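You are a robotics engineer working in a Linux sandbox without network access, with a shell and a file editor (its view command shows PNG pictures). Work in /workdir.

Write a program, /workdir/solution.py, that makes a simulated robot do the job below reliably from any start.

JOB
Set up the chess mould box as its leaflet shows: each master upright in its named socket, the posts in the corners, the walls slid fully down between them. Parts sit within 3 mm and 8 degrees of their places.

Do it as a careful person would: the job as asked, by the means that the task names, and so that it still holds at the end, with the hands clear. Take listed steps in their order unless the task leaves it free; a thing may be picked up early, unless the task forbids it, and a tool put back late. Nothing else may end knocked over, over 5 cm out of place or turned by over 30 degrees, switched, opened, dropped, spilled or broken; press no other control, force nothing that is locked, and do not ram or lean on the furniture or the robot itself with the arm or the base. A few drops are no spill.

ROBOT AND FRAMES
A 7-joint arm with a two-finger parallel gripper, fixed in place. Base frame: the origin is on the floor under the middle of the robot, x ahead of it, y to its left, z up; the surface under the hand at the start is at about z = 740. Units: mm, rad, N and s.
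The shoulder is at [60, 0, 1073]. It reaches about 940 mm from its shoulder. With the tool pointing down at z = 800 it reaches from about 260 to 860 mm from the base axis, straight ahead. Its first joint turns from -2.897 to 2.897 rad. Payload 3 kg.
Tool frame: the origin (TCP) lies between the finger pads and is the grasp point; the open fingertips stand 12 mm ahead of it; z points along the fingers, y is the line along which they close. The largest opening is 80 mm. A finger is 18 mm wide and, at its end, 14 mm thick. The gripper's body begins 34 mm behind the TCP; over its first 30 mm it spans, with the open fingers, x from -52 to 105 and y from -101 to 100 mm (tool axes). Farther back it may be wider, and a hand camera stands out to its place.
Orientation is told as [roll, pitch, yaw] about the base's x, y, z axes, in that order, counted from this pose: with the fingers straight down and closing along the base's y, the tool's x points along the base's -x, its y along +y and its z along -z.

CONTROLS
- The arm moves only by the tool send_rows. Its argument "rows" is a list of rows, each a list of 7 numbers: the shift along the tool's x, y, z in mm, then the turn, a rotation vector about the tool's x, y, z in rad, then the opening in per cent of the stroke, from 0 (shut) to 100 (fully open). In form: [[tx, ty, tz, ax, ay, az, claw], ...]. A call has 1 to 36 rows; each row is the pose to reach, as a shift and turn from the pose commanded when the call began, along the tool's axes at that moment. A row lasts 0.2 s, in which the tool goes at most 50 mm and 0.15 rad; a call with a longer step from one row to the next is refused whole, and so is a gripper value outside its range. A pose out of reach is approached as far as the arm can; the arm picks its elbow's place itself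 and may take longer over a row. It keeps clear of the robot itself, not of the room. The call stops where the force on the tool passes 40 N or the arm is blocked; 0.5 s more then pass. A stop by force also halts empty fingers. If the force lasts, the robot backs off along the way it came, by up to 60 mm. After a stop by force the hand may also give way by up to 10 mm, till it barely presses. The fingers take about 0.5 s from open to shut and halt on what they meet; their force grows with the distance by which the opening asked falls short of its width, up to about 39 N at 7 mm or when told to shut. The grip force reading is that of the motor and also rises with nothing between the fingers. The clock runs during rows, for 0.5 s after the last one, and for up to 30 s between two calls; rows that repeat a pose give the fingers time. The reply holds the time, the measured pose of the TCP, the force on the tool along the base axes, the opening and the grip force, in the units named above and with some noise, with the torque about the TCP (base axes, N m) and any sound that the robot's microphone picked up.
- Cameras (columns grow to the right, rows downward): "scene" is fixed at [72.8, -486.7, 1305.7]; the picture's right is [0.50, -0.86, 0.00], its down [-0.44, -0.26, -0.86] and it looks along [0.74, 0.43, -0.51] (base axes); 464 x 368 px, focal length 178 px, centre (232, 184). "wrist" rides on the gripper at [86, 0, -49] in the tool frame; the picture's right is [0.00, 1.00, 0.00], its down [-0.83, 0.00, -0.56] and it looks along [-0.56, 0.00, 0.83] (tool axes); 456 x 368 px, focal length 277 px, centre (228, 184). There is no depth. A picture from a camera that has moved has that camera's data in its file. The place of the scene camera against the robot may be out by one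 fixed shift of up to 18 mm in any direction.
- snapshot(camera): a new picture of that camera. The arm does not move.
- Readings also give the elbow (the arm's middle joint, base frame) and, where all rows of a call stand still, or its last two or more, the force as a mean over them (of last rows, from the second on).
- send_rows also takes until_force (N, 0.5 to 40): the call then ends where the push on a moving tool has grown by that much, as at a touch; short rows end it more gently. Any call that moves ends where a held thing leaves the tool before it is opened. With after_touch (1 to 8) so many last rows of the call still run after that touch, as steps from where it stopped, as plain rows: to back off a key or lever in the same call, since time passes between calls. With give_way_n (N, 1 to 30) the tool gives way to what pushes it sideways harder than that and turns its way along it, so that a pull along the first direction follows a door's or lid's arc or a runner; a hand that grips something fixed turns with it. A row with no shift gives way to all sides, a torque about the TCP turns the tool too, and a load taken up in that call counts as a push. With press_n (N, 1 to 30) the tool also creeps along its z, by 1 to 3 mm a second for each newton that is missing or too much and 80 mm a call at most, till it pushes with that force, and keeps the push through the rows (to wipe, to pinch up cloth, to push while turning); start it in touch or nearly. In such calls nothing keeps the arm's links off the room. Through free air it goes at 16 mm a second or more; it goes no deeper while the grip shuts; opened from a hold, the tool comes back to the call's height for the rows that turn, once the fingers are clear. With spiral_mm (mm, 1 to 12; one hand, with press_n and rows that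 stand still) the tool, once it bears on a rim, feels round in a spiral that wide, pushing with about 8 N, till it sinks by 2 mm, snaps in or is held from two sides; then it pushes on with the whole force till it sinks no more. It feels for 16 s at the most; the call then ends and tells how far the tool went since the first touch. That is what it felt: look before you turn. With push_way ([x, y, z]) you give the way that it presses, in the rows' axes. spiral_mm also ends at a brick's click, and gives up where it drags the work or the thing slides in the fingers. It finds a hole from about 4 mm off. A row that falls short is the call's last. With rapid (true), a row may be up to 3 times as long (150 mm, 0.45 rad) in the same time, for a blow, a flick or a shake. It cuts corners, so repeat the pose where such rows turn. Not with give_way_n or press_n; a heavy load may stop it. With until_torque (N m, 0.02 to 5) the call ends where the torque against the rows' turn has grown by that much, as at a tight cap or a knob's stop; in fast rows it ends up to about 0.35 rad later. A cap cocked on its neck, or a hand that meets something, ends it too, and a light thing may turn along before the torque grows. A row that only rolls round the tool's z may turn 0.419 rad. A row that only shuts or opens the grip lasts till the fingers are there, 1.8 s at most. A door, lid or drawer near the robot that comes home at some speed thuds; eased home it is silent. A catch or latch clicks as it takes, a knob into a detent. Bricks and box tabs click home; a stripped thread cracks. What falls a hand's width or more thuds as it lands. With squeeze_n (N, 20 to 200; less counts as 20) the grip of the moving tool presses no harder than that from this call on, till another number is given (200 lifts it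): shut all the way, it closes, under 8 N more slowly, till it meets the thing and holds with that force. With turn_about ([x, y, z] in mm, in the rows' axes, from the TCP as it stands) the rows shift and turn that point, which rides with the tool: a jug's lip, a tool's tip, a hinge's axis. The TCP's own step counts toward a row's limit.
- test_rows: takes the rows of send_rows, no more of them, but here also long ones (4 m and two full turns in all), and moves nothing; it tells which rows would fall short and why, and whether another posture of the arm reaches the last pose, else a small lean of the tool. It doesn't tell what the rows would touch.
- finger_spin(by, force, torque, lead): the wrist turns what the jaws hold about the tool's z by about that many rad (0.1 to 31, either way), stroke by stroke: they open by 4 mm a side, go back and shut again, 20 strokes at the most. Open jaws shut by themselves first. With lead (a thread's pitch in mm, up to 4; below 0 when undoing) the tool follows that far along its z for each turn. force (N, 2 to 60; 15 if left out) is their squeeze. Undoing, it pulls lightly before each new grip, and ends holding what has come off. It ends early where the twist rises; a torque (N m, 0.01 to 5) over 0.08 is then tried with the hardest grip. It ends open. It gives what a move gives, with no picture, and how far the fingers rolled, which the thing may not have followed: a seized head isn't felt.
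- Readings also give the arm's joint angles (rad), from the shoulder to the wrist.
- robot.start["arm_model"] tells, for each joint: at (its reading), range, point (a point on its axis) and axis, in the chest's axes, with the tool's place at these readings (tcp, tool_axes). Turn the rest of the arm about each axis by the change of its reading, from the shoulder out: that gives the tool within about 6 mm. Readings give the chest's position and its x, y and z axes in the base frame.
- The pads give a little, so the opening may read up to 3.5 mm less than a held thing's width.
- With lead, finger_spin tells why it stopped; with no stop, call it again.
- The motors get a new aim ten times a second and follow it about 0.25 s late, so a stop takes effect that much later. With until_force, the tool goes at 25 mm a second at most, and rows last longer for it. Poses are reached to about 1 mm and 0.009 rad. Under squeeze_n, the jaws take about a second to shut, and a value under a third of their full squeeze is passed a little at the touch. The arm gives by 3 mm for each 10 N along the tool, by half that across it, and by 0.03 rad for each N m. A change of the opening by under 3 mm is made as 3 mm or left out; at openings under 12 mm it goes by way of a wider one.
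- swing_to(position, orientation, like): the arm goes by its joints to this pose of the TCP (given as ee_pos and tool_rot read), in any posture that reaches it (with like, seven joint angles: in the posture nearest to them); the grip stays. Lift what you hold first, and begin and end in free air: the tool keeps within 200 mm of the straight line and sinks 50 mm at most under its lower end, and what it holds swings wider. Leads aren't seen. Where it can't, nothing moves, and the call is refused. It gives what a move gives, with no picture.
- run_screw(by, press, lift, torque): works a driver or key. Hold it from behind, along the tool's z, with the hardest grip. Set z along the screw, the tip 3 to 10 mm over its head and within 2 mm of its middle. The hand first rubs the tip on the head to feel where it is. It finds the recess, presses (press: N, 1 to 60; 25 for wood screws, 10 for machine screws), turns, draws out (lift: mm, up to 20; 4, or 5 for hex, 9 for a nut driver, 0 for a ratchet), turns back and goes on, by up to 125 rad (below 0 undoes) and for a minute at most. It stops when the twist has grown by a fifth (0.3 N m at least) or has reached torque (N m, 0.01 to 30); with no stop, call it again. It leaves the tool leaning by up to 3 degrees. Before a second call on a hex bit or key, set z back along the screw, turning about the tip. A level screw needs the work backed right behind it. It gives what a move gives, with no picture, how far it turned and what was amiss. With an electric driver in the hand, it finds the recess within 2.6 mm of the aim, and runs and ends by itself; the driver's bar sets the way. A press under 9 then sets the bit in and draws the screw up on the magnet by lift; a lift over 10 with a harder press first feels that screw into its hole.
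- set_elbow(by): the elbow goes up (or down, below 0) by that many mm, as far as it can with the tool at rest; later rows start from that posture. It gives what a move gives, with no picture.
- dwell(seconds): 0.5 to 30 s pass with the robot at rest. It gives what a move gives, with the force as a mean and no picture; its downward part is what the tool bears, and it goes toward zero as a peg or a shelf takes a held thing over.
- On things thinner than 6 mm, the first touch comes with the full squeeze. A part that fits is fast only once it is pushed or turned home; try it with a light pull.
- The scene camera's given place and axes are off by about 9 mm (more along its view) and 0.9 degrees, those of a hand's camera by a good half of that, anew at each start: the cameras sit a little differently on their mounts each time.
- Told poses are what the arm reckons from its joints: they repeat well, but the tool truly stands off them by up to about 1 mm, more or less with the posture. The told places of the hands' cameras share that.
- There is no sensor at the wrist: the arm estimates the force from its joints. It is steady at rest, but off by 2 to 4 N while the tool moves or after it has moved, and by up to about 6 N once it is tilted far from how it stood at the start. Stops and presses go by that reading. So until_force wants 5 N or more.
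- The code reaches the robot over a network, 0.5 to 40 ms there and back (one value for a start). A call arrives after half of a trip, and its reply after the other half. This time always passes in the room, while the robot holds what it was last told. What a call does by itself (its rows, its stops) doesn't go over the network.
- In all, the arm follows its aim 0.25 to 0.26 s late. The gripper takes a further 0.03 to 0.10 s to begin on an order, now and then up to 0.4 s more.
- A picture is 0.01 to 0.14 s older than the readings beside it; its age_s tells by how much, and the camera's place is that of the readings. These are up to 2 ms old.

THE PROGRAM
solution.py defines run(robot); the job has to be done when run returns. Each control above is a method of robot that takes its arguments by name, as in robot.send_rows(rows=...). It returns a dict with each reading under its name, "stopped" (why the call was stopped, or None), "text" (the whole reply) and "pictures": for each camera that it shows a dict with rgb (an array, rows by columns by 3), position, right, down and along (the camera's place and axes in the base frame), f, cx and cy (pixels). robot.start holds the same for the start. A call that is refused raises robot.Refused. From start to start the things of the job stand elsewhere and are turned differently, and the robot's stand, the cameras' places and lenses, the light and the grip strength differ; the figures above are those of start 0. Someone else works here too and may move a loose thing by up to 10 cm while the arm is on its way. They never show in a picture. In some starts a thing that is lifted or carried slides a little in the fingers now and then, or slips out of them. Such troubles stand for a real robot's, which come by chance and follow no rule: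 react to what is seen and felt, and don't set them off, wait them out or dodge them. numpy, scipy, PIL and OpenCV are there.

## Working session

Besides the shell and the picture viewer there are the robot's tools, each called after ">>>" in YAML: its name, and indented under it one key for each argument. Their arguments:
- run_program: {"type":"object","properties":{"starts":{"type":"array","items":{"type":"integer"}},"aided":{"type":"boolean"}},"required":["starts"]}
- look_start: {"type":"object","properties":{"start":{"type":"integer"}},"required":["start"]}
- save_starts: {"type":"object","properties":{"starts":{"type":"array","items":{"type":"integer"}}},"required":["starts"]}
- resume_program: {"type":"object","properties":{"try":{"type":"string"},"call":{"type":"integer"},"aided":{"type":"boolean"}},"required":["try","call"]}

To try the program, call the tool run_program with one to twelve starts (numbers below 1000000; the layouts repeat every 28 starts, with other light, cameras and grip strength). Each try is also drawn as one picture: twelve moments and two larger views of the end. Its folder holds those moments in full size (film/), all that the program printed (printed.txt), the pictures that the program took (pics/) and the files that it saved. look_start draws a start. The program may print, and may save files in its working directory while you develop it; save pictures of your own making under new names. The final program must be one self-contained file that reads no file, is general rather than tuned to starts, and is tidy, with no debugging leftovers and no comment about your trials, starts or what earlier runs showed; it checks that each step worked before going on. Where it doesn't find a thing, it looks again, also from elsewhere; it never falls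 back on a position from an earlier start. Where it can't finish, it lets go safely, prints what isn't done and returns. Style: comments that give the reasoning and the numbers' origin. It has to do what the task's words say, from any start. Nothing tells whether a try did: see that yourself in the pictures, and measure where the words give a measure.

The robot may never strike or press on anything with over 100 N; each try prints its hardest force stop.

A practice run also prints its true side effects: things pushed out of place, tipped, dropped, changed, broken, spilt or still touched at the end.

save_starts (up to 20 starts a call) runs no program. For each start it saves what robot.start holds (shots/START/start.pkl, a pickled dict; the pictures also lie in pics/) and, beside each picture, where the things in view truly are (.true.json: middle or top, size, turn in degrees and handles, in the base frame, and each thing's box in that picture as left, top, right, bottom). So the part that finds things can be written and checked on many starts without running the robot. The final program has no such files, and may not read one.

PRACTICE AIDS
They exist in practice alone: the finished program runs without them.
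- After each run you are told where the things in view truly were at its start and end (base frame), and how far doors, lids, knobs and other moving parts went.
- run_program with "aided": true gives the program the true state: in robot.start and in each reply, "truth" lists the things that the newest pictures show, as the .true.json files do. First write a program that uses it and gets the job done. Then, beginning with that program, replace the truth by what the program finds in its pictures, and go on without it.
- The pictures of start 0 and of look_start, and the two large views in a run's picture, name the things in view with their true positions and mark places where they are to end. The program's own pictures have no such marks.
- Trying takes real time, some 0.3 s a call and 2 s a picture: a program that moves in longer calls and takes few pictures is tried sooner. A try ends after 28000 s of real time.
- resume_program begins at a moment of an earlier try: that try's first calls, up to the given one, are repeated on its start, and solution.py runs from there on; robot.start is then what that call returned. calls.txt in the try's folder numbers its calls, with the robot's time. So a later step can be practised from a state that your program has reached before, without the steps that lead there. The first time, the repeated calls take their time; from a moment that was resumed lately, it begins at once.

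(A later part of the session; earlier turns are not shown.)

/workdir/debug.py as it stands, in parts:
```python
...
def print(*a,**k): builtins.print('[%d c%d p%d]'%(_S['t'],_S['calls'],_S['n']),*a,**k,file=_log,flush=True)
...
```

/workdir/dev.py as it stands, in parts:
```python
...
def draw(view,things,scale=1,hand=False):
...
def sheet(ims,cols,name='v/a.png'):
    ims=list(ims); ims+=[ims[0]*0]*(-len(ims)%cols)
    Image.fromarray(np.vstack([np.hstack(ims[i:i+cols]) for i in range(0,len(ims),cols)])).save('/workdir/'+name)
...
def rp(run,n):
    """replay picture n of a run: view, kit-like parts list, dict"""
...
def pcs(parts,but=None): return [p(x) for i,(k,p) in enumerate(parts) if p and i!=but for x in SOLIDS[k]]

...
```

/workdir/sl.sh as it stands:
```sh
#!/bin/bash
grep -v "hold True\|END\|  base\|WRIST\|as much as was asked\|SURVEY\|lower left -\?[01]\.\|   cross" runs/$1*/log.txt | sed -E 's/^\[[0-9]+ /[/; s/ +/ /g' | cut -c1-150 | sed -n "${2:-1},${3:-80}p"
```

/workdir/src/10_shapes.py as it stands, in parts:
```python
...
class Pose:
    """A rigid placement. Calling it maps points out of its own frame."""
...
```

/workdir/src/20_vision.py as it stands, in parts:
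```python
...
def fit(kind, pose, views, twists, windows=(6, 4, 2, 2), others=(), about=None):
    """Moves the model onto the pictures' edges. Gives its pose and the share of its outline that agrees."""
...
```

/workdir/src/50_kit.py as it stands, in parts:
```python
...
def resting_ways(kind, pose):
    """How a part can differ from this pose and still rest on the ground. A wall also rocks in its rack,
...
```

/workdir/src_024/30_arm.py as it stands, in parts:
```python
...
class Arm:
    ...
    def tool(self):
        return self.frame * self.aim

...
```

>>> run_program:
  starts: [110,111,112,113,114,115,116,117,118,119]
  aided: true

```text
start 110: the program ran to its end; ended at 764 s after 535 calls; force stops 0; side effects: none; picture: runs/032_start110/film.png
truly, at the start (base frame, mm): blue bishop master middle [643.0, -21.0, 775.0], turned -164.0 degrees; white king master middle [660.0, 55.0, 782.0], turned -90.0 degrees; red queen master middle [660.0, -75.0, 779.0], turned -90.0 degrees; green rook master middle [585.0, -10.0, 771.0], turned -90.0 degrees; grey pawn master middle [594.0, -69.0, 768.0], turned 116.0 degrees; yellow knight master middle [585.0, 55.0, 774.0], turned -90.0 degrees; slotted corner post middle [745.0, -85.0, 793.0], turned -90.0 degrees; slotted corner post middle [745.0, -30.0, 793.0], turned -90.0 degrees; slotted corner post middle [745.0, 25.0, 793.0], turned -90.0 degrees; slotted corner post middle [745.0, 80.0, 793.0], turned -90.0 degrees; long mould wall middle [660.0, -560.0, 788.0], turned 0.0 degrees; long mould wall middle [660.0, -505.0, 788.0], turned 0.0 degrees; short mould wall middle [660.0, -450.0, 788.0], turned 0.0 degrees; short mould wall middle [660.0, -395.0, 788.0], turned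 0.0 degrees; mould base middle [660.0, -235.0, 757.0], turned -90.0 degrees; chess mould parts board middle [685.0, -235.0, 750.0], turned -90.0 degrees
truly, at the end (base frame, mm): blue bishop master middle [683.0, -189.0, 786.0], turned -159.0 degrees; white king master middle [683.0, -236.0, 793.0], turned -87.0 degrees; red queen master middle [683.0, -282.0, 790.0], turned -87.0 degrees; green rook master middle [639.0, -189.0, 782.0], turned -95.0 degrees; grey pawn master middle [639.0, -236.0, 779.0], turned 112.0 degrees; yellow knight master middle [639.0, -281.0, 785.0], turned -90.0 degrees; slotted corner post middle [716.0, -317.0, 797.0], turned 1.0 degrees; slotted corner post middle [716.0, -153.0, 797.0], turned -180.0 degrees; slotted corner post middle [604.0, -317.0, 797.0], turned -180.0 degrees; slotted corner post middle [604.0, -153.0, 797.0], turned -90.0 degrees; long mould wall middle [604.0, -235.0, 804.0], turned -90.0 degrees; long mould wall middle [716.0, -234.0, 804.0], turned -90.0 degrees; short mould wall middle [659.0, -154.0, 804.0], turned 0.0 degrees; short mould wall middle [659.0, -317.0, 804.0], turned 0.0 degrees; mould base middle [660.0, -235.0, 757.0], turned -90.0 degrees; chess mould parts board middle [685.0, -235.0, 750.0], turned -90.0 degrees

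start 111: the program ran to its end; ended at 860 s after 545 calls; force stops 0; side effects: none; picture: runs/032_start111/film.png
truly, at the start (base frame, mm): blue bishop master middle [490.0, 531.0, 775.0], turned -134.0 degrees; white king master middle [428.0, 576.0, 782.0], turned -45.0 degrees; red queen master middle [520.0, 484.0, 779.0], turned -45.0 degrees; green rook master middle [421.0, 477.0, 771.0], turned -45.0 degrees; grey pawn master middle [467.0, 431.0, 768.0], turned -45.0 degrees; yellow knight master middle [375.0, 523.0, 774.0], turned -45.0 degrees; slotted corner post middle [587.0, 537.0, 793.0], turned -45.0 degrees; slotted corner post middle [548.0, 576.0, 793.0], turned -45.0 degrees; slotted corner post middle [509.0, 615.0, 793.0], turned -45.0 degrees; slotted corner post middle [470.0, 654.0, 793.0], turned -45.0 degrees; long mould wall middle [863.0, 141.0, 788.0], turned 45.0 degrees; long mould wall middle [824.0, 180.0, 788.0], turned 45.0 degrees; short mould wall middle [785.0, 219.0, 788.0], turned 45.0 degrees; short mould wall middle [746.0, 258.0, 788.0], turned 45.0 degrees; mould base middle [633.0, 371.0, 757.0], turned -45.0 degrees; chess mould parts board middle [651.0, 389.0, 750.0], turned -45.0 degrees
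truly, at the end (base frame, mm): white king master middle [649.0, 387.0, 793.0], turned -46.0 degrees; slotted corner post middle [730.0, 352.0, 797.0], turned -135.0 degrees; slotted corner post middle [614.0, 469.0, 797.0], turned 45.0 degrees; slotted corner post middle [651.0, 273.0, 797.0], turned -135.0 degrees; slotted corner post middle [535.0, 389.0, 797.0], turned -45.0 degrees; long mould wall middle [671.0, 411.0, 804.0], turned -45.0 degrees; long mould wall middle [756.0, 163.0, 782.0], turned 45.0 degrees; short mould wall middle [783.0, 222.0, 788.0], turned 45.0 degrees; short mould wall middle [746.0, 258.0, 788.0], turned 45.0 degrees

start 112: the program ran to its end; ended at 796 s after 536 calls; force stops 0; side effects: none; picture: runs/032_start112/film.png
truly, at the start (base frame, mm): blue bishop master middle [660.0, 90.0, 775.0], turned -90.0 degrees; white king master middle [660.0, 155.0, 782.0], turned -90.0 degrees; red queen master middle [660.0, 25.0, 779.0], turned -90.0 degrees; green rook master middle [602.0, 84.0, 771.0], turned 21.0 degrees; grey pawn master middle [585.0, 25.0, 768.0], turned -90.0 degrees; yellow knight master middle [585.0, 155.0, 774.0], turned -90.0 degrees; slotted corner post middle [745.0, 15.0, 793.0], turned -90.0 degrees; slotted corner post middle [745.0, 70.0, 793.0], turned -90.0 degrees; slotted corner post middle [745.0, 125.0, 793.0], turned -90.0 degrees; slotted corner post middle [745.0, 180.0, 793.0], turned -90.0 degrees; long mould wall middle [660.0, -460.0, 788.0], turned 0.0 degrees; long mould wall middle [660.0, -405.0, 788.0], turned 0.0 degrees; short mould wall middle [660.0, -350.0, 788.0], turned 0.0 degrees; short mould wall middle [660.0, -295.0, 788.0], turned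 0.0 degrees; mould base middle [660.0, -135.0, 757.0], turned -90.0 degrees; chess mould parts board middle [685.0, -135.0, 750.0], turned -90.0 degrees
truly, at the end (base frame, mm): blue bishop master middle [683.0, -89.0, 786.0], turned -90.0 degrees; white king master middle [683.0, -135.0, 793.0], turned -91.0 degrees; red queen master middle [683.0, -182.0, 790.0], turned -95.0 degrees; green rook master middle [639.0, -89.0, 782.0], turned 25.0 degrees; grey pawn master middle [639.0, -135.0, 779.0], turned -92.0 degrees; yellow knight master middle [639.0, -181.0, 785.0], turned -89.0 degrees; slotted corner post middle [716.0, -217.0, 797.0], turned 180.0 degrees; slotted corner post middle [716.0, -53.0, 797.0], turned 180.0 degrees; slotted corner post middle [604.0, -217.0, 797.0], turned 0.0 degrees; slotted corner post middle [604.0, -53.0, 797.0], turned -90.0 degrees; long mould wall middle [604.0, -135.0, 804.0], turned -90.0 degrees; long mould wall middle [717.0, -134.0, 804.0], turned -90.0 degrees; short mould wall middle [659.0, -53.0, 804.0], turned 0.0 degrees; short mould wall middle [660.0, -217.0, 804.0], turned 0.0 degrees; mould base middle [660.0, -135.0, 757.0], turned -90.0 degrees; chess mould parts board middle [685.0, -135.0, 750.0], turned -90.0 degrees

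start 113: the program ran to its end; ended at 1596 s after 969 calls; force stops 1, the hardest at 88 N; side effects: none; picture: runs/032_start113/film.png
truly, at the start (base frame, mm): blue bishop master middle [403.0, 601.0, 775.0], turned -45.0 degrees; white king master middle [357.0, 647.0, 782.0], turned -45.0 degrees; red queen master middle [444.0, 569.0, 779.0], turned 22.0 degrees; green rook master middle [367.0, 548.0, 771.0], turned -178.0 degrees; grey pawn master middle [396.0, 502.0, 768.0], turned -45.0 degrees; yellow knight master middle [317.0, 603.0, 774.0], turned 57.0 degrees; slotted corner post middle [516.0, 608.0, 793.0], turned -45.0 degrees; slotted corner post middle [477.0, 647.0, 793.0], turned -45.0 degrees; slotted corner post middle [438.0, 686.0, 793.0], turned -45.0 degrees; slotted corner post middle [400.0, 725.0, 793.0], turned -45.0 degrees; long mould wall middle [792.0, 212.0, 788.0], turned 45.0 degrees; long mould wall middle [753.0, 251.0, 788.0], turned 45.0 degrees; short mould wall middle [714.0, 290.0, 788.0], turned 45.0 degrees; short mould wall middle [675.0, 329.0, 788.0], turned 45.0 degrees
truly, at the end (base frame, mm): slotted corner post middle [660.0, 424.0, 797.0], turned -136.0 degrees; slotted corner post middle [544.0, 541.0, 797.0], turned -135.0 degrees; slotted corner post middle [581.0, 345.0, 797.0], turned -135.0 degrees; slotted corner post middle [465.0, 462.0, 797.0], turned -45.0 degrees; long mould wall middle [522.0, 404.0, 804.0], turned -45.0 degrees; long mould wall middle [602.0, 483.0, 804.0], turned -45.0 degrees; short mould wall middle [620.0, 385.0, 804.0], turned 45.0 degrees; short mould wall middle [262.0, 360.0, 742.0], turned 131.0 degrees

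start 114: the program ran to its end; ended at 791 s after 544 calls; force stops 0; side effects: none; picture: runs/032_start114/film.png
truly, at the start (base frame, mm): blue bishop master middle [474.0, 530.0, 775.0], turned -45.0 degrees; white king master middle [428.0, 576.0, 782.0], turned -45.0 degrees; red queen master middle [520.0, 484.0, 779.0], turned -45.0 degrees; green rook master middle [421.0, 477.0, 771.0], turned -45.0 degrees; grey pawn master middle [442.0, 435.0, 768.0], turned -175.0 degrees; yellow knight master middle [375.0, 523.0, 774.0], turned -45.0 degrees; slotted corner post middle [587.0, 537.0, 793.0], turned -45.0 degrees; slotted corner post middle [548.0, 576.0, 793.0], turned -45.0 degrees; slotted corner post middle [509.0, 615.0, 793.0], turned -45.0 degrees; slotted corner post middle [470.0, 654.0, 793.0], turned -45.0 degrees; long mould wall middle [863.0, 141.0, 788.0], turned 45.0 degrees; long mould wall middle [824.0, 180.0, 788.0], turned 45.0 degrees; short mould wall middle [785.0, 219.0, 788.0], turned 45.0 degrees; short mould wall middle [746.0, 258.0, 788.0], turned 45.0 degrees
truly, at the end (base frame, mm): blue bishop master middle [616.0, 420.0, 786.0], turned -44.0 degrees; white king master middle [649.0, 388.0, 793.0], turned -44.0 degrees; red queen master middle [681.0, 355.0, 790.0], turned -43.0 degrees; green rook master middle [585.0, 389.0, 782.0], turned -46.0 degrees; grey pawn master middle [618.0, 356.0, 779.0], turned -178.0 degrees; yellow knight master middle [651.0, 324.0, 785.0], turned -45.0 degrees; slotted corner post middle [730.0, 353.0, 797.0], turned -135.0 degrees; slotted corner post middle [614.0, 469.0, 797.0], turned -135.0 degrees; slotted corner post middle [651.0, 273.0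, 797.0], turned -135.0 degrees; slotted corner post middle [535.0, 390.0, 797.0], turned -45.0 degrees; long mould wall middle [593.0, 331.0, 804.0], turned -45.0 degrees; long mould wall middle [672.0, 411.0, 804.0], turned -45.0 degrees; short mould wall middle [574.0, 429.0, 804.0], turned 45.0 degrees; short mould wall middle [691.0, 313.0, 804.0], turned 45.0 degrees; mould base middle [633.0, 371.0, 757.0], turned -45.0 degrees; chess mould parts board middle [651.0, 389.0, 750.0], turned -45.0 degrees

start 115: the program ran to its end; ended at 848 s after 575 calls; force stops 1, the hardest at 63 N; side effects: none; picture: runs/032_start115/film.png
truly, at the start (base frame, mm): blue bishop master middle [660.0, -10.0, 775.0], turned -90.0 degrees; white king master middle [662.0, 36.0, 782.0], turned -90.0 degrees; red queen master middle [660.0, -75.0, 779.0], turned -90.0 degrees; green rook master middle [585.0, -10.0, 771.0], turned -90.0 degrees; grey pawn master middle [585.0, -75.0, 768.0], turned -90.0 degrees; yellow knight master middle [599.0, 50.0, 774.0], turned -45.0 degrees; slotted corner post middle [745.0, -85.0, 793.0], turned -90.0 degrees; slotted corner post middle [745.0, -30.0, 793.0], turned -90.0 degrees; slotted corner post middle [745.0, 25.0, 793.0], turned -90.0 degrees; slotted corner post middle [745.0, 80.0, 793.0], turned -90.0 degrees; long mould wall middle [660.0, -560.0, 788.0], turned 0.0 degrees; long mould wall middle [660.0, -505.0, 788.0], turned 0.0 degrees; short mould wall middle [660.0, -450.0, 788.0], turned 0.0 degrees; short mould wall middle [660.0, -395.0, 788.0], turned 0.0 degrees
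truly, at the end (base frame, mm): blue bishop master middle [683.0, -189.0, 786.0], turned -89.0 degrees; white king master middle [683.0, -235.0, 793.0], turned -91.0 degrees; red queen master middle [683.0, -281.0, 790.0], turned -89.0 degrees; green rook master middle [639.0, -189.0, 782.0], turned -57.0 degrees; grey pawn master middle [639.0, -235.0, 779.0], turned -87.0 degrees; yellow knight master middle [639.0, -281.0, 785.0], turned -90.0 degrees; slotted corner post middle [716.0, -317.0, 797.0], turned 180.0 degrees; slotted corner post middle [716.0, -153.0, 797.0], turned 180.0 degrees; slotted corner post middle [604.0, -317.0, 797.0], turned 180.0 degrees; slotted corner post middle [604.0, -153.0, 797.0], turned -90.0 degrees; long mould wall middle [604.0, -235.0, 804.0], turned -90.0 degrees; long mould wall middle [716.0, -234.0, 804.0], turned -90.0 degrees; short mould wall middle [659.0, -153.0, 804.0], turned 0.0 degrees; short mould wall middle [660.0, -316.0, 804.0], turned 0.0 degrees; mould base middle [660.0, -235.0, 757.0], turned -90.0 degrees; chess mould parts board middle [685.0, -235.0, 750.0], turned -90.0 degrees

start 116: the program ran to its end; ended at 849 s after 578 calls; force stops 0; side effects: none; picture: runs/032_start116/film.png
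truly, at the start (base frame, mm): blue bishop master middle [660.0, -60.0, 775.0], turned -90.0 degrees; white king master middle [660.0, 5.0, 782.0], turned -90.0 degrees; red queen master middle [660.0, -125.0, 779.0], turned -90.0 degrees; green rook master middle [585.0, -60.0, 771.0], turned -90.0 degrees; grey pawn master middle [604.0, -113.0, 768.0], turned 115.0 degrees; yellow knight master middle [585.0, 5.0, 774.0], turned -90.0 degrees; slotted corner post middle [745.0, -135.0, 793.0], turned -90.0 degrees; slotted corner post middle [745.0, -80.0, 793.0], turned -90.0 degrees; slotted corner post middle [745.0, -25.0, 793.0], turned -90.0 degrees; slotted corner post middle [745.0, 30.0, 793.0], turned -90.0 degrees; long mould wall middle [660.0, -610.0, 788.0], turned 0.0 degrees; long mould wall middle [660.0, -555.0, 788.0], turned 0.0 degrees; short mould wall middle [660.0, -500.0, 788.0], turned 0.0 degrees; short mould wall middle [660.0, -445.0, 788.0], turned 0.0 degrees; mould base middle [660.0, -285.0, 757.0], turned -90.0 degrees; chess mould parts board middle [685.0, -285.0, 750.0], turned -90.0 degrees
truly, at the end (base frame, mm): blue bishop master middle [684.0, -238.0, 786.0], turned -90.0 degrees; white king master middle [683.0, -284.0, 793.0], turned -93.0 degrees; red queen master middle [684.0, -330.0, 790.0], turned -90.0 degrees; green rook master middle [639.0, -238.0, 782.0], turned -93.0 degrees; grey pawn master middle [640.0, -284.0, 779.0], turned 110.0 degrees; yellow knight master middle [640.0, -330.0, 785.0], turned -85.0 degrees; slotted corner post middle [716.0, -366.0, 797.0], turned -90.0 degrees; slotted corner post middle [716.0, -202.0, 797.0], turned 1.0 degrees; slotted corner post middle [604.0, -366.0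, 797.0], turned 179.0 degrees; slotted corner post middle [604.0, -202.0, 797.0], turned -90.0 degrees; long mould wall middle [605.0, -284.0, 804.0], turned -90.0 degrees; long mould wall middle [717.0, -284.0, 804.0], turned -90.0 degrees; short mould wall middle [660.0, -202.0, 804.0], turned 0.0 degrees; short mould wall middle [661.0, -367.0, 804.0], turned 0.0 degrees; mould base middle [660.0, -284.0, 757.0], turned -90.0 degrees; chess mould parts board middle [685.0, -285.0, 750.0], turned -90.0 degrees

start 117: the program ran to its end; ended at 898 s after 600 calls; force stops 0; side effects: none; picture: runs/032_start117/film.png
truly, at the start (base frame, mm): blue bishop master middle [660.0, 90.0, 775.0], turned -90.0 degrees; white king master middle [660.0, 155.0, 782.0], turned -90.0 degrees; red queen master middle [660.0, 25.0, 779.0], turned -90.0 degrees; green rook master middle [585.0, 90.0, 771.0], turned -90.0 degrees; grey pawn master middle [589.0, 8.0, 768.0], turned 11.0 degrees; yellow knight master middle [585.0, 155.0, 774.0], turned -90.0 degrees; slotted corner post middle [745.0, 15.0, 793.0], turned -90.0 degrees; slotted corner post middle [745.0, 70.0, 793.0], turned -90.0 degrees; slotted corner post middle [745.0, 125.0, 793.0], turned -90.0 degrees; slotted corner post middle [745.0, 180.0, 793.0], turned -90.0 degrees; long mould wall middle [660.0, -460.0, 788.0], turned 0.0 degrees; long mould wall middle [660.0, -405.0, 788.0], turned 0.0 degrees; short mould wall middle [660.0, -350.0, 788.0], turned 0.0 degrees; short mould wall middle [660.0, -295.0, 788.0], turned 0.0 degrees; mould base middle [660.0, -135.0, 757.0], turned -90.0 degrees; chess mould parts board middle [685.0, -135.0, 750.0], turned -90.0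 degrees
truly, at the end (base frame, mm): blue bishop master middle [683.0, -89.0, 786.0], turned -87.0 degrees; white king master middle [683.0, -134.0, 793.0], turned -93.0 degrees; red queen master middle [683.0, -180.0, 790.0], turned -89.0 degrees; green rook master middle [639.0, -89.0, 782.0], turned -88.0 degrees; grey pawn master middle [640.0, -134.0, 779.0], turned 9.0 degrees; yellow knight master middle [639.0, -180.0, 785.0], turned -90.0 degrees; slotted corner post middle [716.0, -217.0, 797.0], turned 180.0 degrees; slotted corner post middle [716.0, -53.0, 797.0], turned 0.0 degrees; slotted corner post middle [604.0, -216.0, 797.0], turned 0.0 degrees; slotted corner post middle [604.0, -52.0, 797.0], turned -90.0 degrees; long mould wall middle [604.0, -134.0, 804.0], turned -90.0 degrees; long mould wall middle [716.0, -134.0, 804.0], turned -90.0 degrees; short mould wall middle [660.0, -53.0, 804.0], turned 0.0 degrees; short mould wall middle [660.0, -216.0, 804.0], turned 0.0 degrees; mould base middle [660.0, -135.0, 757.0], turned -90.0 degrees; chess mould parts board middle [685.0, -135.0, 750.0], turned -90.0 degrees

start 118: the program ran to its end; ended at 805 s after 561 calls; force stops 0; side effects: none; picture: runs/032_start118/film.png
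truly, at the start (base frame, mm): blue bishop master middle [672.0, -28.0, 775.0], turned 2.0 degrees; white king master middle [660.0, 55.0, 782.0], turned -90.0 degrees; red queen master middle [679.0, -82.0, 779.0], turned 100.0 degrees; green rook master middle [585.0, -10.0, 771.0], turned -90.0 degrees; grey pawn master middle [585.0, -75.0, 768.0], turned -90.0 degrees; yellow knight master middle [601.0, 43.0, 774.0], turned 42.0 degrees; slotted corner post middle [745.0, -85.0, 793.0], turned -90.0 degrees; slotted corner post middle [745.0, -30.0, 793.0], turned -90.0 degrees; slotted corner post middle [745.0, 25.0, 793.0], turned -90.0 degrees; slotted corner post middle [745.0, 80.0, 793.0], turned -90.0 degrees; long mould wall middle [660.0, -560.0, 788.0], turned 0.0 degrees; long mould wall middle [660.0, -505.0, 788.0], turned 0.0 degrees; short mould wall middle [660.0, -450.0, 788.0], turned 0.0 degrees; short mould wall middle [660.0, -395.0, 788.0], turned 0.0 degrees; mould base middle [660.0, -235.0, 757.0], turned -90.0 degrees; chess mould parts board middle [685.0, -235.0, 750.0], turned -90.0 degrees
truly, at the end (base frame, mm): blue bishop master middle [683.0, -189.0, 786.0], turned 20.0 degrees; white king master middle [683.0, -235.0, 793.0], turned -92.0 degrees; red queen master middle [684.0, -281.0, 790.0], turned 103.0 degrees; green rook master middle [639.0, -190.0, 782.0], turned -91.0 degrees; grey pawn master middle [639.0, -236.0, 779.0], turned -85.0 degrees; yellow knight master middle [640.0, -281.0, 785.0], turned -90.0 degrees; slotted corner post middle [716.0, -317.0, 797.0], turned -180.0 degrees; slotted corner post middle [716.0, -153.0, 797.0], turned 1.0 degrees; slotted corner post middle [604.0, -318.0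, 797.0], turned 0.0 degrees; slotted corner post middle [604.0, -153.0, 797.0], turned -90.0 degrees; long mould wall middle [604.0, -235.0, 804.0], turned -90.0 degrees; long mould wall middle [716.0, -235.0, 804.0], turned -90.0 degrees; short mould wall middle [659.0, -154.0, 804.0], turned 0.0 degrees; short mould wall middle [660.0, -318.0, 804.0], turned 0.0 degrees; mould base middle [660.0, -235.0, 757.0], turned -90.0 degrees; chess mould parts board middle [685.0, -235.0, 750.0], turned -90.0 degrees

start 119: the program ran to its end; ended at 778 s after 544 calls; force stops 0; side effects: none; picture: runs/032_start119/film.png
truly, at the start (base frame, mm): blue bishop master middle [660.0, -60.0, 775.0], turned -90.0 degrees; white king master middle [660.0, 5.0, 782.0], turned -90.0 degrees; red queen master middle [675.0, -138.0, 779.0], turned 2.0 degrees; green rook master middle [585.0, -60.0, 771.0], turned -90.0 degrees; grey pawn master middle [600.0, -130.0, 768.0], turned 147.0 degrees; yellow knight master middle [597.0, 16.0, 774.0], turned -26.0 degrees; slotted corner post middle [745.0, -135.0, 793.0], turned -90.0 degrees; slotted corner post middle [745.0, -80.0, 793.0], turned -90.0 degrees; slotted corner post middle [745.0, -25.0, 793.0], turned -90.0 degrees; slotted corner post middle [745.0, 30.0, 793.0], turned -90.0 degrees; long mould wall middle [660.0, -610.0, 788.0], turned 0.0 degrees; long mould wall middle [660.0, -555.0, 788.0], turned 0.0 degrees; short mould wall middle [660.0, -500.0, 788.0], turned 0.0 degrees; short mould wall middle [660.0, -445.0, 788.0], turned 0.0 degrees
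truly, at the end (base frame, mm): blue bishop master middle [683.0, -238.0, 786.0], turned -117.0 degrees; white king master middle [684.0, -285.0, 793.0], turned -90.0 degrees; red queen master middle [683.0, -331.0, 790.0], turned 6.0 degrees; green rook master middle [639.0, -239.0, 782.0], turned -84.0 degrees; grey pawn master middle [639.0, -285.0, 779.0], turned 151.0 degrees; yellow knight master middle [639.0, -330.0, 785.0], turned -90.0 degrees; slotted corner post middle [716.0, -366.0, 797.0], turned 0.0 degrees; slotted corner post middle [716.0, -202.0, 797.0], turned -180.0 degrees; slotted corner post middle [604.0, -366.0, 797.0], turned -180.0 degrees; slotted corner post middle [604.0, -202.0, 797.0], turned -90.0 degrees; long mould wall middle [604.0, -284.0, 804.0], turned -90.0 degrees; long mould wall middle [717.0, -284.0, 804.0], turned -90.0 degrees; short mould wall middle [660.0, -203.0, 804.0], turned 0.0 degrees; short mould wall middle [660.0, -366.0, 804.0], turned 0.0 degrees; mould base middle [660.0, -285.0, 757.0], turned -90.0 degrees; chess mould parts board middle [685.0, -285.0, 750.0], turned -90.0 degrees
```

```bash
cd /workdir; for s in 115 111; do echo == $s; ./sl.sh 032_start$s | grep -v "PICK\|gripped\|DONE True\|seek" | cut -c1-220 | head -70; done
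```

```text
== 115
[c15 p8] calibrated True [ 659.9 -234.7 764.9] y0.0 t0.0 [ 6.1 -5. 11.4]
[c170 p66] stop: stopped in row 2: the force on the tool passed its limit at 63 N (the readings are from after the stop); the commanded pose is now th
[c170 p66] stopped in row 2: the force on the tool passed its limit at 63 N (the readings are from after the stop); the commanded pose is now the meas
[c186 p72] the rook is not between the fingers; looking again
[c200 p78] the rook is not between the fingers; looking again
[c575 p218] the mould box is set up
[c575 p218] real 896 s, cpu 31 s
== 111
[c15 p8] calibrated True [633.7 371.3 764.7] y44.9 t0.0 [-0.4 0.5 -8.8]
[c142 p57] lower left 3.9
[c143 p57] stop: stopped in row 30: it sank and bears again, or is held from two sides; the [-0.3, 1.3, -1.1] 10.1
[c337 p126] the long has moved in the fingers
[c337 p126] hold False q0.92 d[-7.5 -0.5 -5.3] at [ -53. -257. -19.] (true-est [-2.3 0.8 3.5] y0 t0)
[c337 p126] SETDOWN [ -53.4 -257.4 -19.2] y-0.2 t1.2
[c337 p126] spot [ -36. -364. -16.] y-0.1 t0.0 tool yaw -0 tilt 1
[c338 p126] stop: stopped in row 4: the held thing left the tool; the commanded pose is now t [0.1, -0.3, -1.6] 0.0
[c338 p126] the part slipped out of the fingers; looking again
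[c457 p175] DRAG long [ 51.4 -218. -15.6] y-90.0 t90.0
[c457 p175] there is no way to grip the long; looking again
[c465 p179] DRAG long [ 51.4 -218. -15.6] y-90.0 t90.0
[c465 p179] there is no way to grip the long; looking again
[c473 p183] DRAG long [ 51.4 -218. -15.6] y-90.0 t90.0
[c473 p183] there is no way to grip the long; looking again
[c481 p187] DRAG long [ 51.4 -218. -15.6] y-90.0 t90.0
[c481 p187] there is no way to grip the long; looking again
[c489 p191] DRAG long [ 51.4 -218. -15.6] y-90.0 t90.0
[c489 p191] there is no way to grip the long; looking again
[c497 p195] DRAG long [ 51.4 -218. -15.6] y-90.0 t90.0
[c497 p195] there is no way to grip the long; looking again
[c505 p199] DRAG long [ 51.4 -218. -15.6] y-90.0 t90.0
[c505 p199] there is no way to grip the long; looking again
[c511 p202] DRAG long [ 51.4 -218. -15.6] y-90.0 t90.0
[c511 p202] there is no way to grip the long; looking again
[c519 p206] DRAG long [ 51.4 -218. -15.6] y-90.0 t90.0
[c519 p206] there is no way to grip the long; looking again
[c525 p209] DRAG long [ 51.4 -218. -15.6] y-90.0 t90.0
[c525 p209] there is no way to grip the long; looking again
```

```bash
cd /workdir && for s in 113; do echo == $s; ./sl.sh 032_start$s | grep -v "DONE True\|seek" | cut -c1-220 | tail -n +24 | head -120; done
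```

```text
== 113
[c280 p103] gripped 20.0 yaw 90 tilt 0 q0.92 d[ 0.3 -0.4 0. ] (true-est [-0.7 -0.5 0.2] y-179 t0)
[c308 p114] PICK post [ 85. 314.9 -16. ] y0.5 t0.0
[c314 p116] gripped 20.0 yaw -0 tilt 12 q0.92 d[-0.9 -0.3 0. ] (true-est [ 0.2 -0.7 0.3] y1 t0)
[c331 p122] lower left 10.9
[c332 p122] stop: stopped in row 13: it sank and bears again, or is held from two sides; the [1.5, 0.0, 1.5] 20.0
[c336 p124] PICK long [ 0.5 -270.9 -16. ] y-0.1 t0.8
[c343 p127] gripped 4.8 yaw 0 tilt 0 q0.76 d[-1.4 -0.8 0. ] (true-est [ 0.1 -0.2 0. ] y0 t0)
[c412 p153] PICK long [ 0.5 -326.1 -16. ] y-0.2 t1.0
[c419 p156] gripped 4.8 yaw 0 tilt 0 q0.84 d[-0.2 0.1 -0. ] (true-est [-1.3 -0.8 0. ] y0 t0)
[c465 p173] PICK short [ 0.2 -160.6 -16. ] y0.2 t0.4
[c472 p176] gripped 4.8 yaw -0 tilt 0 q0.84 d[ 1.1 -0.1 0. ] (true-est [-1.2 -0.3 0.1] y0 t0)
[c474 p177] the short has moved in the fingers
[c474 p177] hold False q0.94 d[ 0.3 -0.1 2.2] at [ 3. -160. -10.] (true-est [-0.6 -0.8 -0.4] y0 t0)
[c474 p177] SETDOWN [ 2.7 -160.3 -9.5] y-0.1 t0.9
[c474 p177] spot [ -84. -184. -16.] y59.8 t0.0 tool yaw 60 tilt 1
[c481 p180] stop: stopped in row 6: the held thing left the tool; the commanded pose is now t [-0.6, 1.0, 0.8] 0.0
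[c481 p180] the part slipped out of the fingers; looking again
[c491 p184] PICK short [ -78.9 -196.6 -13.5] y-173.5 t90.0
[c500 p186] something was in the way; looking again
[c509 p190] PICK short [ -79.4 -196.7 -11.5] y-173.8 t91.3
[c521 p194] gripped 77.0 yaw 7 tilt 1 q0.96 d[0.7 0.2 0.2] (true-est [-2.5 -0.4 0.2] y-179 t90)
[c521 p194] SETDOWN [ -75.6 -199.2 -14.1] y-172.2 t90.0
[c521 p194] lean [-17. 107.8 33. ] y-90.0 t90.0 tool yaw 90 tilt 73
[c558 p207] lower left -4.5
[c568 p211] PICK short [-17.1 107.7 33.2] y-90.5 t90.1
[c576 p213] gripped 4.8 yaw 180 tilt 0 q0.88 d[-0.5 0.1 0. ] (true-est [ 0.7 -0.1 0. ] y-179 t90)
[c576 p213] SETDOWN [-18.1 107.9 33.2] y-90.1 t90.1
[c576 p213] spot [-24. 140. 34.5] y-52.8 t90.0 tool yaw 140 tilt 0
[c592 p219] SETDOWN [-24.6 141.8 35.5] y50.5 t90.0
[c592 p219] spot [-24. 164. -16.] y-20.1 t0.0 tool yaw 160 tilt 26
[c613 p227] lower left 2.8
[c617 p229] the short is not between the fingers; looking again
```

```bash
cd /workdir && cat sl.sh; echo; grep -n "" runs/032_start115/log.txt | sed -n '/c1[56][0-9]/p;/c17[0-9]/p;/c18[0-9]/p;/c19[0-9]/p;/c20[0-9]/p' | cut -c1-420; sed -n 160,175p runs/032_start115/calls.txt | cut -c1-300
```

```text
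#!/bin/bash
grep -v "hold True\|END\|  base\|WRIST\|as much as was asked\|SURVEY\|lower left -\?[01]\.\|   cross" runs/$1*/log.txt | sed -E 's/^\[[0-9]+ /[/; s/ +/ /g' | cut -c1-150 | sed -n "${2:-1},${3:-80}p"

70:[234 c151 p60]    hold True q0.30 d[-0.   0.   0.5] at [-75. 160. -10.]  (true-est [ 0.4 -0.1 -0.6] y-86 t0)
71:[240 c155 p61]    hold True q0.27 d[-0.   0.3 -0.1] at [-58. 107.   6.]  (true-est [ 0.2 -0.1 -0.4] y-86 t0)
72:[243 c157 p62]    hold True q0.25 d[-0.   0.1  0.4] at [-40.  54.   6.]  (true-est [ 0.  -0.3 -0.4] y-86 t0)
73:[246 c159 p63]    hold True q0.62 d[-0. -0.  2.] at [-21.   0.   6.]  (true-est [-0.4 -0.6 -0.7] y-86 t0)
74:[246 c159 p63]    base q0.95 d[0.4 0.1 0. ] [ 0.1 -0.1  0. ] y-0.1 t0.0
75:[249 c161 p63]       stop: stopped in row 7: the force on the tool changed by as much as was asked; th [-1.0, -0.6, 2.5] 14.4
76:[249 c161 p63]    lower left 0.3
77:[253 c164 p64]    base q0.87 d[-0.2  0.3  0. ] [-0.1  0.2  0. ] y-0.1 t0.0
78:[253 c164 p64]    DONE True pawn q0.87 d[ 1.4 -0.3  0. ]  (true-est [-1.2 -0.2 -0.5] y-87 t0)
79:[253 c164 p64] PICK rook [-74.9 224.9 -16. ] y113.9 t0.0
80:[262 c170 p66]       stop: stopped in row 2: the force on the tool passed its limit at 63 N (the readings are from after the stop); the commanded pose is now the measured one [-2.1, -1.3, -0.3] 19.9
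81:[262 c170 p66] stopped in row 2: the force on the tool passed its limit at 63 N (the readings are from after the stop); the commanded pose is now the measured one; looking again
82:[263 c171 p66]       stop: stopped in row 3: the force on the tool changed by as much as was asked; th [-2.3, -1.5, 0.7] 19.9
83:[263 c171 p66]    lower left -0.0
84:[269 c175 p67]    base q0.92 d[-0.  -0.1  0. ] [-0.1  0.1  0. ] y-0.1 t0.0
85:[269 c175 p67] SURVEY [-74. 225.  24.]
86:[280 c181 p70]    seek rook [-75.5 220.8 -16. ] y127.0 t0.0  (true-est [-0.3 -0.1 -0.2] y-127 t0)
87:[280 c181 p70] PICK rook [-75.5 220.8 -16. ] y127.0 t0.0
88:[289 c186 p72] the rook is not between the fingers; looking again
89:[294 c189 p73]    base q0.93 d[0.2 0.2 0. ] [0.1 0.3 0. ] y-0.1 t0.0
90:[294 c189 p73] SURVEY [-75. 220.  23.]
91:[304 c195 p76]    seek rook [-30.7 175.7 -16. ] y115.7 t0.0  (true-est [-0.1 -1.  -0.2] y-123 t0)
92:[304 c195 p76] PICK rook [-30.7 175.7 -16. ] y115.7 t0.0
93:[315 c200 p78] the rook is not between the fingers; looking again
94:[320 c203 p79]    base q0.92 d[ 0.  -0.3  0. ] [0.1 0.  0. ] y-0.1 t0.0
95:[320 c203 p79] SURVEY [-30. 175.  23.]
96:[330 c209 p82]    seek rook [-30.5 175.5 -16. ] y33.6 t0.0  (true-est [-0.3 -0.8 -0.2] y-41 t0)
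97:[330 c209 p82] PICK rook [-30.5 175.5 -16. ] y33.6 t0.0
160 248.0 s send_rows
161 249.9 s send_rows
162 251.2 s send_rows
163 253.4 s send_rows
164 253.4 s snapshot
165 255.7 s send_rows
166 255.7 s snapshot
167 256.9 s send_rows
168 261.5 s send_rows
169 261.5 s snapshot
170 262.5 s send_rows
171 263.7 s send_rows
172 265.0 s send_rows
173 267.1 s send_rows
174 269.5 s send_rows
175 269.5 s snapshot
```

```bash
cd /workdir && sed -n '/c613/,$p' runs/032_start113/log.txt | grep -v "seek\|base q" | cut -c1-330 | head -90
```

```text
[947 c613 p227]       stop: stopped in row 10: the force on the tool changed by as much as was asked; t [2.0, 1.5, 3.3] 4.8
[947 c613 p227]    lower left 2.8
[950 c617 p229] the short is not between the fingers; looking again
[959 c621 p230] SURVEY [-23. 164.  46.]
[968 c627 p233] PICK short [-21.9 168.  -13.5] y159.9 t90.0
[991 c640 p237]    hold True q0.86 d[-0.2  0.3 -0. ] at [-23. 173. -14.]  (true-est [ 1.4 -1.1 -0.1] y0 t90)
[991 c640 p237]    gripped 77.0 yaw 160 tilt 15 q0.86 d[-0.2  0.3 -0. ]  (true-est [ 1.4 -1.1 -0.1] y0 t90)
[991 c640 p237] SETDOWN [-23.1 172.6 -13.7] y159.8 t89.9
[991 c640 p237]    lean [-95.  107.8  33. ] y90.0 t90.0 tool yaw 90 tilt 58
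[998 c642 p238]    hold True q0.95 d[ 0. -0.  0.] at [-23. 172.  30.]  (true-est [ 1.1 -1.4  0.2] y0 t90)
[1003 c645 p239]    hold True q0.97 d[-0.  0. -0.] at [-37. 180.  33.]  (true-est [-0.1 -1.1  1.9] y0 t90)
[1008 c648 p240]    hold True q0.97 d[-0.  0.  0.] at [-48. 196.  41.]  (true-est [-0.4 -0.3  1.6] y0 t90)
[1012 c651 p241]    hold True q0.95 d[-0. -0.  0.] at [-73. 155.  40.]  (true-est [-0.2  0.6  1.3] y0 t90)
[1016 c654 p242]    hold True q0.96 d[-0.  -0.  -0.1] at [-96. 114.  53.]  (true-est [0.4 0.2 1.7] y0 t90)
[1022 c657 p242]       stop: stopped in row 6: the force on the tool changed by as much as was asked; th [1.4, -0.9, 1.1] 77.0
[1022 c657 p242]    lower left -4.4
[1032 c661 p243] SURVEY [-95. 108.  33.]
[1042 c667 p246] PICK short [-94.1 108.1  32.7] y88.5 t89.7
[1054 c674 p248]    gripped 4.8 yaw 0 tilt 0 q0.88 d[0.5 0.2 0. ]  (true-est [-2.1 -0.5  0.2] y1 t90)
[1054 c674 p248] SETDOWN [-93.3 108.4  32.7] y88.6 t89.7
[1054 c674 p248]    spot [-120.   116.    34.5] y168.4 t90.0 tool yaw 40 tilt 0
[1057 c676 p249]    hold True q0.67 d[0.1 0.  0.1] at [-93. 123.  52.]  (true-est [-1.5 -0.4  0.6] y90 t90)
[1061 c678 p250]    hold True q0.68 d[-0.   0.   0.7] at [-134.  160.   52.]  (true-est [-1.2 -0.5 -0.4] y88 t90)
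[1065 c681 p251]    hold True q0.69 d[-0.  -0.   0.5] at [-124.  123.   40.]  (true-est [-1.8 -1.8  0.1] y-90 t90)
[1066 c683 p252]    hold True q0.69 d[-0.  -0.1  1.1] at [-119.  117.   41.]  (true-est [-1.1 -1.9  0.5] y-27 t91)
[1068 c684 p252]       stop: stopped in row 6: the force on the tool changed by as much as was asked; th [-0.8, 0.6, 1.9] 4.8
[1068 c684 p252]    lower left 0.3
[1074 c689 p254] SETDOWN [-120.5  115.    34. ] y130.3 t90.0
[1074 c689 p254]    spot [-168.  116.  -25.] y80.2 t0.0 tool yaw 80 tilt 42
[1079 c691 p255]    hold True q0.83 d[-0.8 -0.7  0. ] at [-120.  115.   41.]  (true-est [-0.7 -0.6  0.7] y2 t90)
[1082 c693 p256]    hold True q0.83 d[-0.8 -0.7  0. ] at [-162.  109.   40.]  (true-est [-0.8 -0.2  0.2] y-7 t90)
[1086 c696 p257]    hold True q0.83 d[-0.8 -0.7  0. ] at [-205.  103.   56.]  (true-est [-1.  -0.9 -0.1] y5 t90)
[1092 c700 p258]    hold True q0.83 d[-0.8 -0.7  0. ] at [-162.  127.   12.]  (true-est [-0.2 -0.5 -0.1] y0 t37)
[1096 c703 p259]    hold True q0.83 d[-0.8 -0.7  0. ] at [-148.  171.   13.]  (true-est [ 0.1 -0.5 -1.2] y0 t0)
[1101 c706 p260]    hold True q0.83 d[-0.8 -0.7  0. ] at [-168.  116.   10.]  (true-est [-0.2 -0.2 -1.1] y0 t0)
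[1105 c707 p260]       stop: stopped in row 20: the force on the tool changed by as much as was asked; t [0.8, 1.5, 1.2] 4.8
[1105 c707 p260]    lower left 1.0
[1109 c711 p262] the short is not between the fingers; looking again
[1115 c714 p263] SURVEY [-167.  116.   31.]
[1125 c720 p266] PICK short [   0.2 -215.9  -16. ] y0.1 t0.4
[1136 c727 p269]    gripped 4.8 yaw -0 tilt 0 q0.89 d[-1.2  0.1 -0. ]  (true-est [-0.1 -0.5  0. ] y0 t0)
[1138 c729 p270]    hold True q0.89 d[-1.2  0.1 -0. ] at [   1. -215.    2.]  (true-est [-1.2 -0.8 -0.1] y0 t0)
[1141 c731 p271]    hold True q0.89 d[-1.2  0.1 -0. ] at [   0. -167.    2.]  (true-est [-1.  -0.6  0.3] y0 t0)
[1144 c733 p272]    hold True q0.89 d[-1.2  0.1 -0. ] at [   0. -118.    2.]  (true-est [-1.8 -0.6 -0.6] y0 t0)
[1146 c735 p273]    hold True q0.89 d[-1.2  0.1 -0. ] at [   1. -105.    6.]  (true-est [-0.8 -0.6 -0.5] y0 t6)
[1148 c737 p274]    hold True q0.89 d[-1.2  0.1 -0. ] at [   0. -101.   45.]  (true-est [-1.1 -0.  -0.4] y0 t6)
[1151 c739 p275]    hold True q0.89 d[-1.2  0.1 -0. ] at [  1. -97.  82.]  (true-est [-0.6 -0.6 -0.5] y0 t6)
[1152 c741 p276]    hold True q0.89 d[-1.2  0.1 -0. ] at [  3. -81.  83.]  (true-est [-1.4 -0.8 -0.4] y0 t4)
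[1160 c748 p277]    hold True q0.89 d[ 0.7 -0.  -1.7] at [  1. -81.  60.]  (true-est [-0.8 -0.5 -0.2] y0 t0)
[1166 c750 p277]       stop: stopped in row 7: the force on the tool changed by as much as was asked; th [-0.7, 0.4, 2.1] 4.8
[1166 c750 p277]    lower left 0.2
[1169 c753 p278]    DONE True short q0.87 d[-0.1  0.2 -0.2]  (true-est [-0.8 -0.8  0.3] y0 t0)
[1169 c753 p278] DRAG short [-165.8  114.9  -13.5] y81.1 t90.0
[1178 c756 p278]       stop: stopped in row 4: the force on the tool changed by as much as was asked; th [0.5, 1.9, 2.0] 0.0
[1183 c759 p278]       stop: stopped in row 2: the force on the tool changed by as much as was asked; th [0.5, 1.4, 1.1] 0.0
[1187 c762 p278]       stop: stopped in row 2: the force on the tool changed by as much as was asked; th [0.0, 0.5, 2.5] 0.0
[1195 c767 p279] SURVEY [-232.  133.  -13.]
[1206 c773 p282] PICK short [-208.8  124.3  -19.5] y83.7 t86.2
[1224 c781 p284]       stop: stopped in row 3: the force on the tool changed by as much as was asked; th [-0.3, -0.7, 2.2] 80.0
[1225 c782 p284] something was in the way; looking again
[1231 c785 p285] SURVEY [-179.  120.    1.]
[1242 c791 p288] DRAG short [-209.   123.5  -20.1] y84.0 t86.1
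[1253 c794 p288]       stop: stopped in row 5: the force on the tool changed by as much as was asked; th [-0.2, 0.1, 1.6] 0.0
[1258 c797 p288]       stop: stopped in row 4: the force on the tool changed by as much as was asked; th [0.1, 1.3, 1.8] 0.0
[1265 c802 p289] SURVEY [-235.  139.  -20.]
[1276 c808 p292] PICK short [-147.3  125.7  -22.5] y-94.6 t90.0
[1296 c818 p294]       stop: stopped in row 2: the force on the tool changed by as much as was asked; th [-3.1, -1.2, 3.0] 79.4
[1297 c819 p294] something was in the way; looking again
[1303 c822 p295] SURVEY [-185.  133.   -5.]
[1314 c828 p298] DRAG short [-145.2  125.4  -23.2] y-94.9 t88.6
[1325 c831 p298]       stop: stopped in row 5: the force on the tool changed by as much as was asked; th [-0.5, 1.1, 1.9] 0.0
[1330 c834 p298]       stop: stopped in row 3: the force on the tool changed by as much as was asked; th [-0.5, 0.9, 2.0] 0.0
[1338 c839 p299] SURVEY [-193.  139.  -23.]
[1348 c845 p302] PICK short [-192.5  138.2  -22.5] y-94.5 t90.0
[1367 c854 p304]       stop: stopped in row 2: the force on the tool changed by as much as was asked; th [0.0, 0.3, 0.5] 79.5
[1368 c855 p304] something was in the way; looking again
[1375 c858 p305] SURVEY [-233.  146.   -6.]
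[1385 c864 p308] PICK short [-192.1  138.3  -22.9] y-94.5 t88.7
[1402 c873 p310]       stop: stopped in row 2: the force on the tool changed by as much as was asked; th [-0.1, 1.1, 2.1] 79.5
[1403 c874 p310] something was in the way; looking again
[1410 c877 p311] SURVEY [-234.  145.   -6.]
[1421 c883 p314] DRAG short [-190.3  138.   -23.2] y-94.8 t88.7
[1436 c887 p314]       stop: stopped in row 5: the force on the tool changed by as much as was asked; th [0.2, 2.2, 3.3] 0.0
[1441 c890 p314]       stop: stopped in row 3: the force on the tool changed by as much as was asked; th [-0.1, 2.3, 1.3] 0.0
[1452 c895 p315] SURVEY [-238.  151.  -23.]
[1463 c901 p318] PICK short [-312.1  157.4  -22.5] y85.7 t90.0
[1481 c910 p320]       stop: stopped in row 3: the force on the tool changed by as much as was asked; th [1.0, 1.5, 0.5] 79.5
[1483 c911 p320] something was in the way; looking again
[1489 c914 p321] SURVEY [-275.  129.   -6.]
[1497 c918 p323] PICK short [-310.3  156.5  -21.8] y86.5 t90.5
```

```bash
cd /workdir && cat > e.py <<'E'
from dev import *
ims=[]
for n in (65,66,71,72,77,78):
    v,parts,d=rp('032_start115',n)
    F=Pose(*d['frame'])
    i=5; k,p=parts[i]
    T=[t for t in d['truth'] if 'rook' in t['name']]
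    print(n,k,p.p,v.tool.p,d['opening'],[(F(t['centre']),t['tilt']) for t in T])
    r=fit(k,p,[v],resting_ways(k,p),(6,4,2,2),pcs(parts,i)); print('   ',r[0].p,r[1])
    ims+=[draw(v,[(k,r[0])])]
sheet(ims,3)
E
python3 e.py
```

```text
65 rook [-74.88 224.89 -16.  ] [-74.69 224.95 112.7 ] 42.4 [(array([-74.78, 224.71,   6.05]), 0)]
    [-74.41 224.74 -16.  ] 0.8438842666241043
66 rook [-74.41 224.74 -16.  ] [-73.9  224.74  23.11] 42.4 [(array([-74.78, 224.71,   6.05]), 0)]
    [-74.73 224.49 -16.  ] 0.8203526895770638
71 rook [-75.49 220.77 -16.  ] [-75.12 221.   112.1 ] 42.9 [(array([-75.78, 220.71,   6.05]), 0)]
    [-74.93 220.57 -16.  ] 0.8351479382351913
72 rook [-74.93 220.57 -16.  ] [-74.45 220.45  22.45] 42.9 [(array([-30.81, 174.68,   6.05]), 0)]
    [-73.88 220.38 -16.  ] 0.007752796711050865
77 rook [-30.66 175.7  -16.  ] [-30.63 176.21 111.48] 42.9 [(array([-30.81, 174.68,   6.05]), 0)]
    [-30.23 175.19 -16.  ] 0.832993899642236
78 rook [-30.23 175.19 -16.  ] [-29.62 175.05  22.88] 42.9 [(array([-30.81, 174.68,   6.05]), 0)]
    [-31.76 173.89 -16.  ] 0.27329577729497784
```

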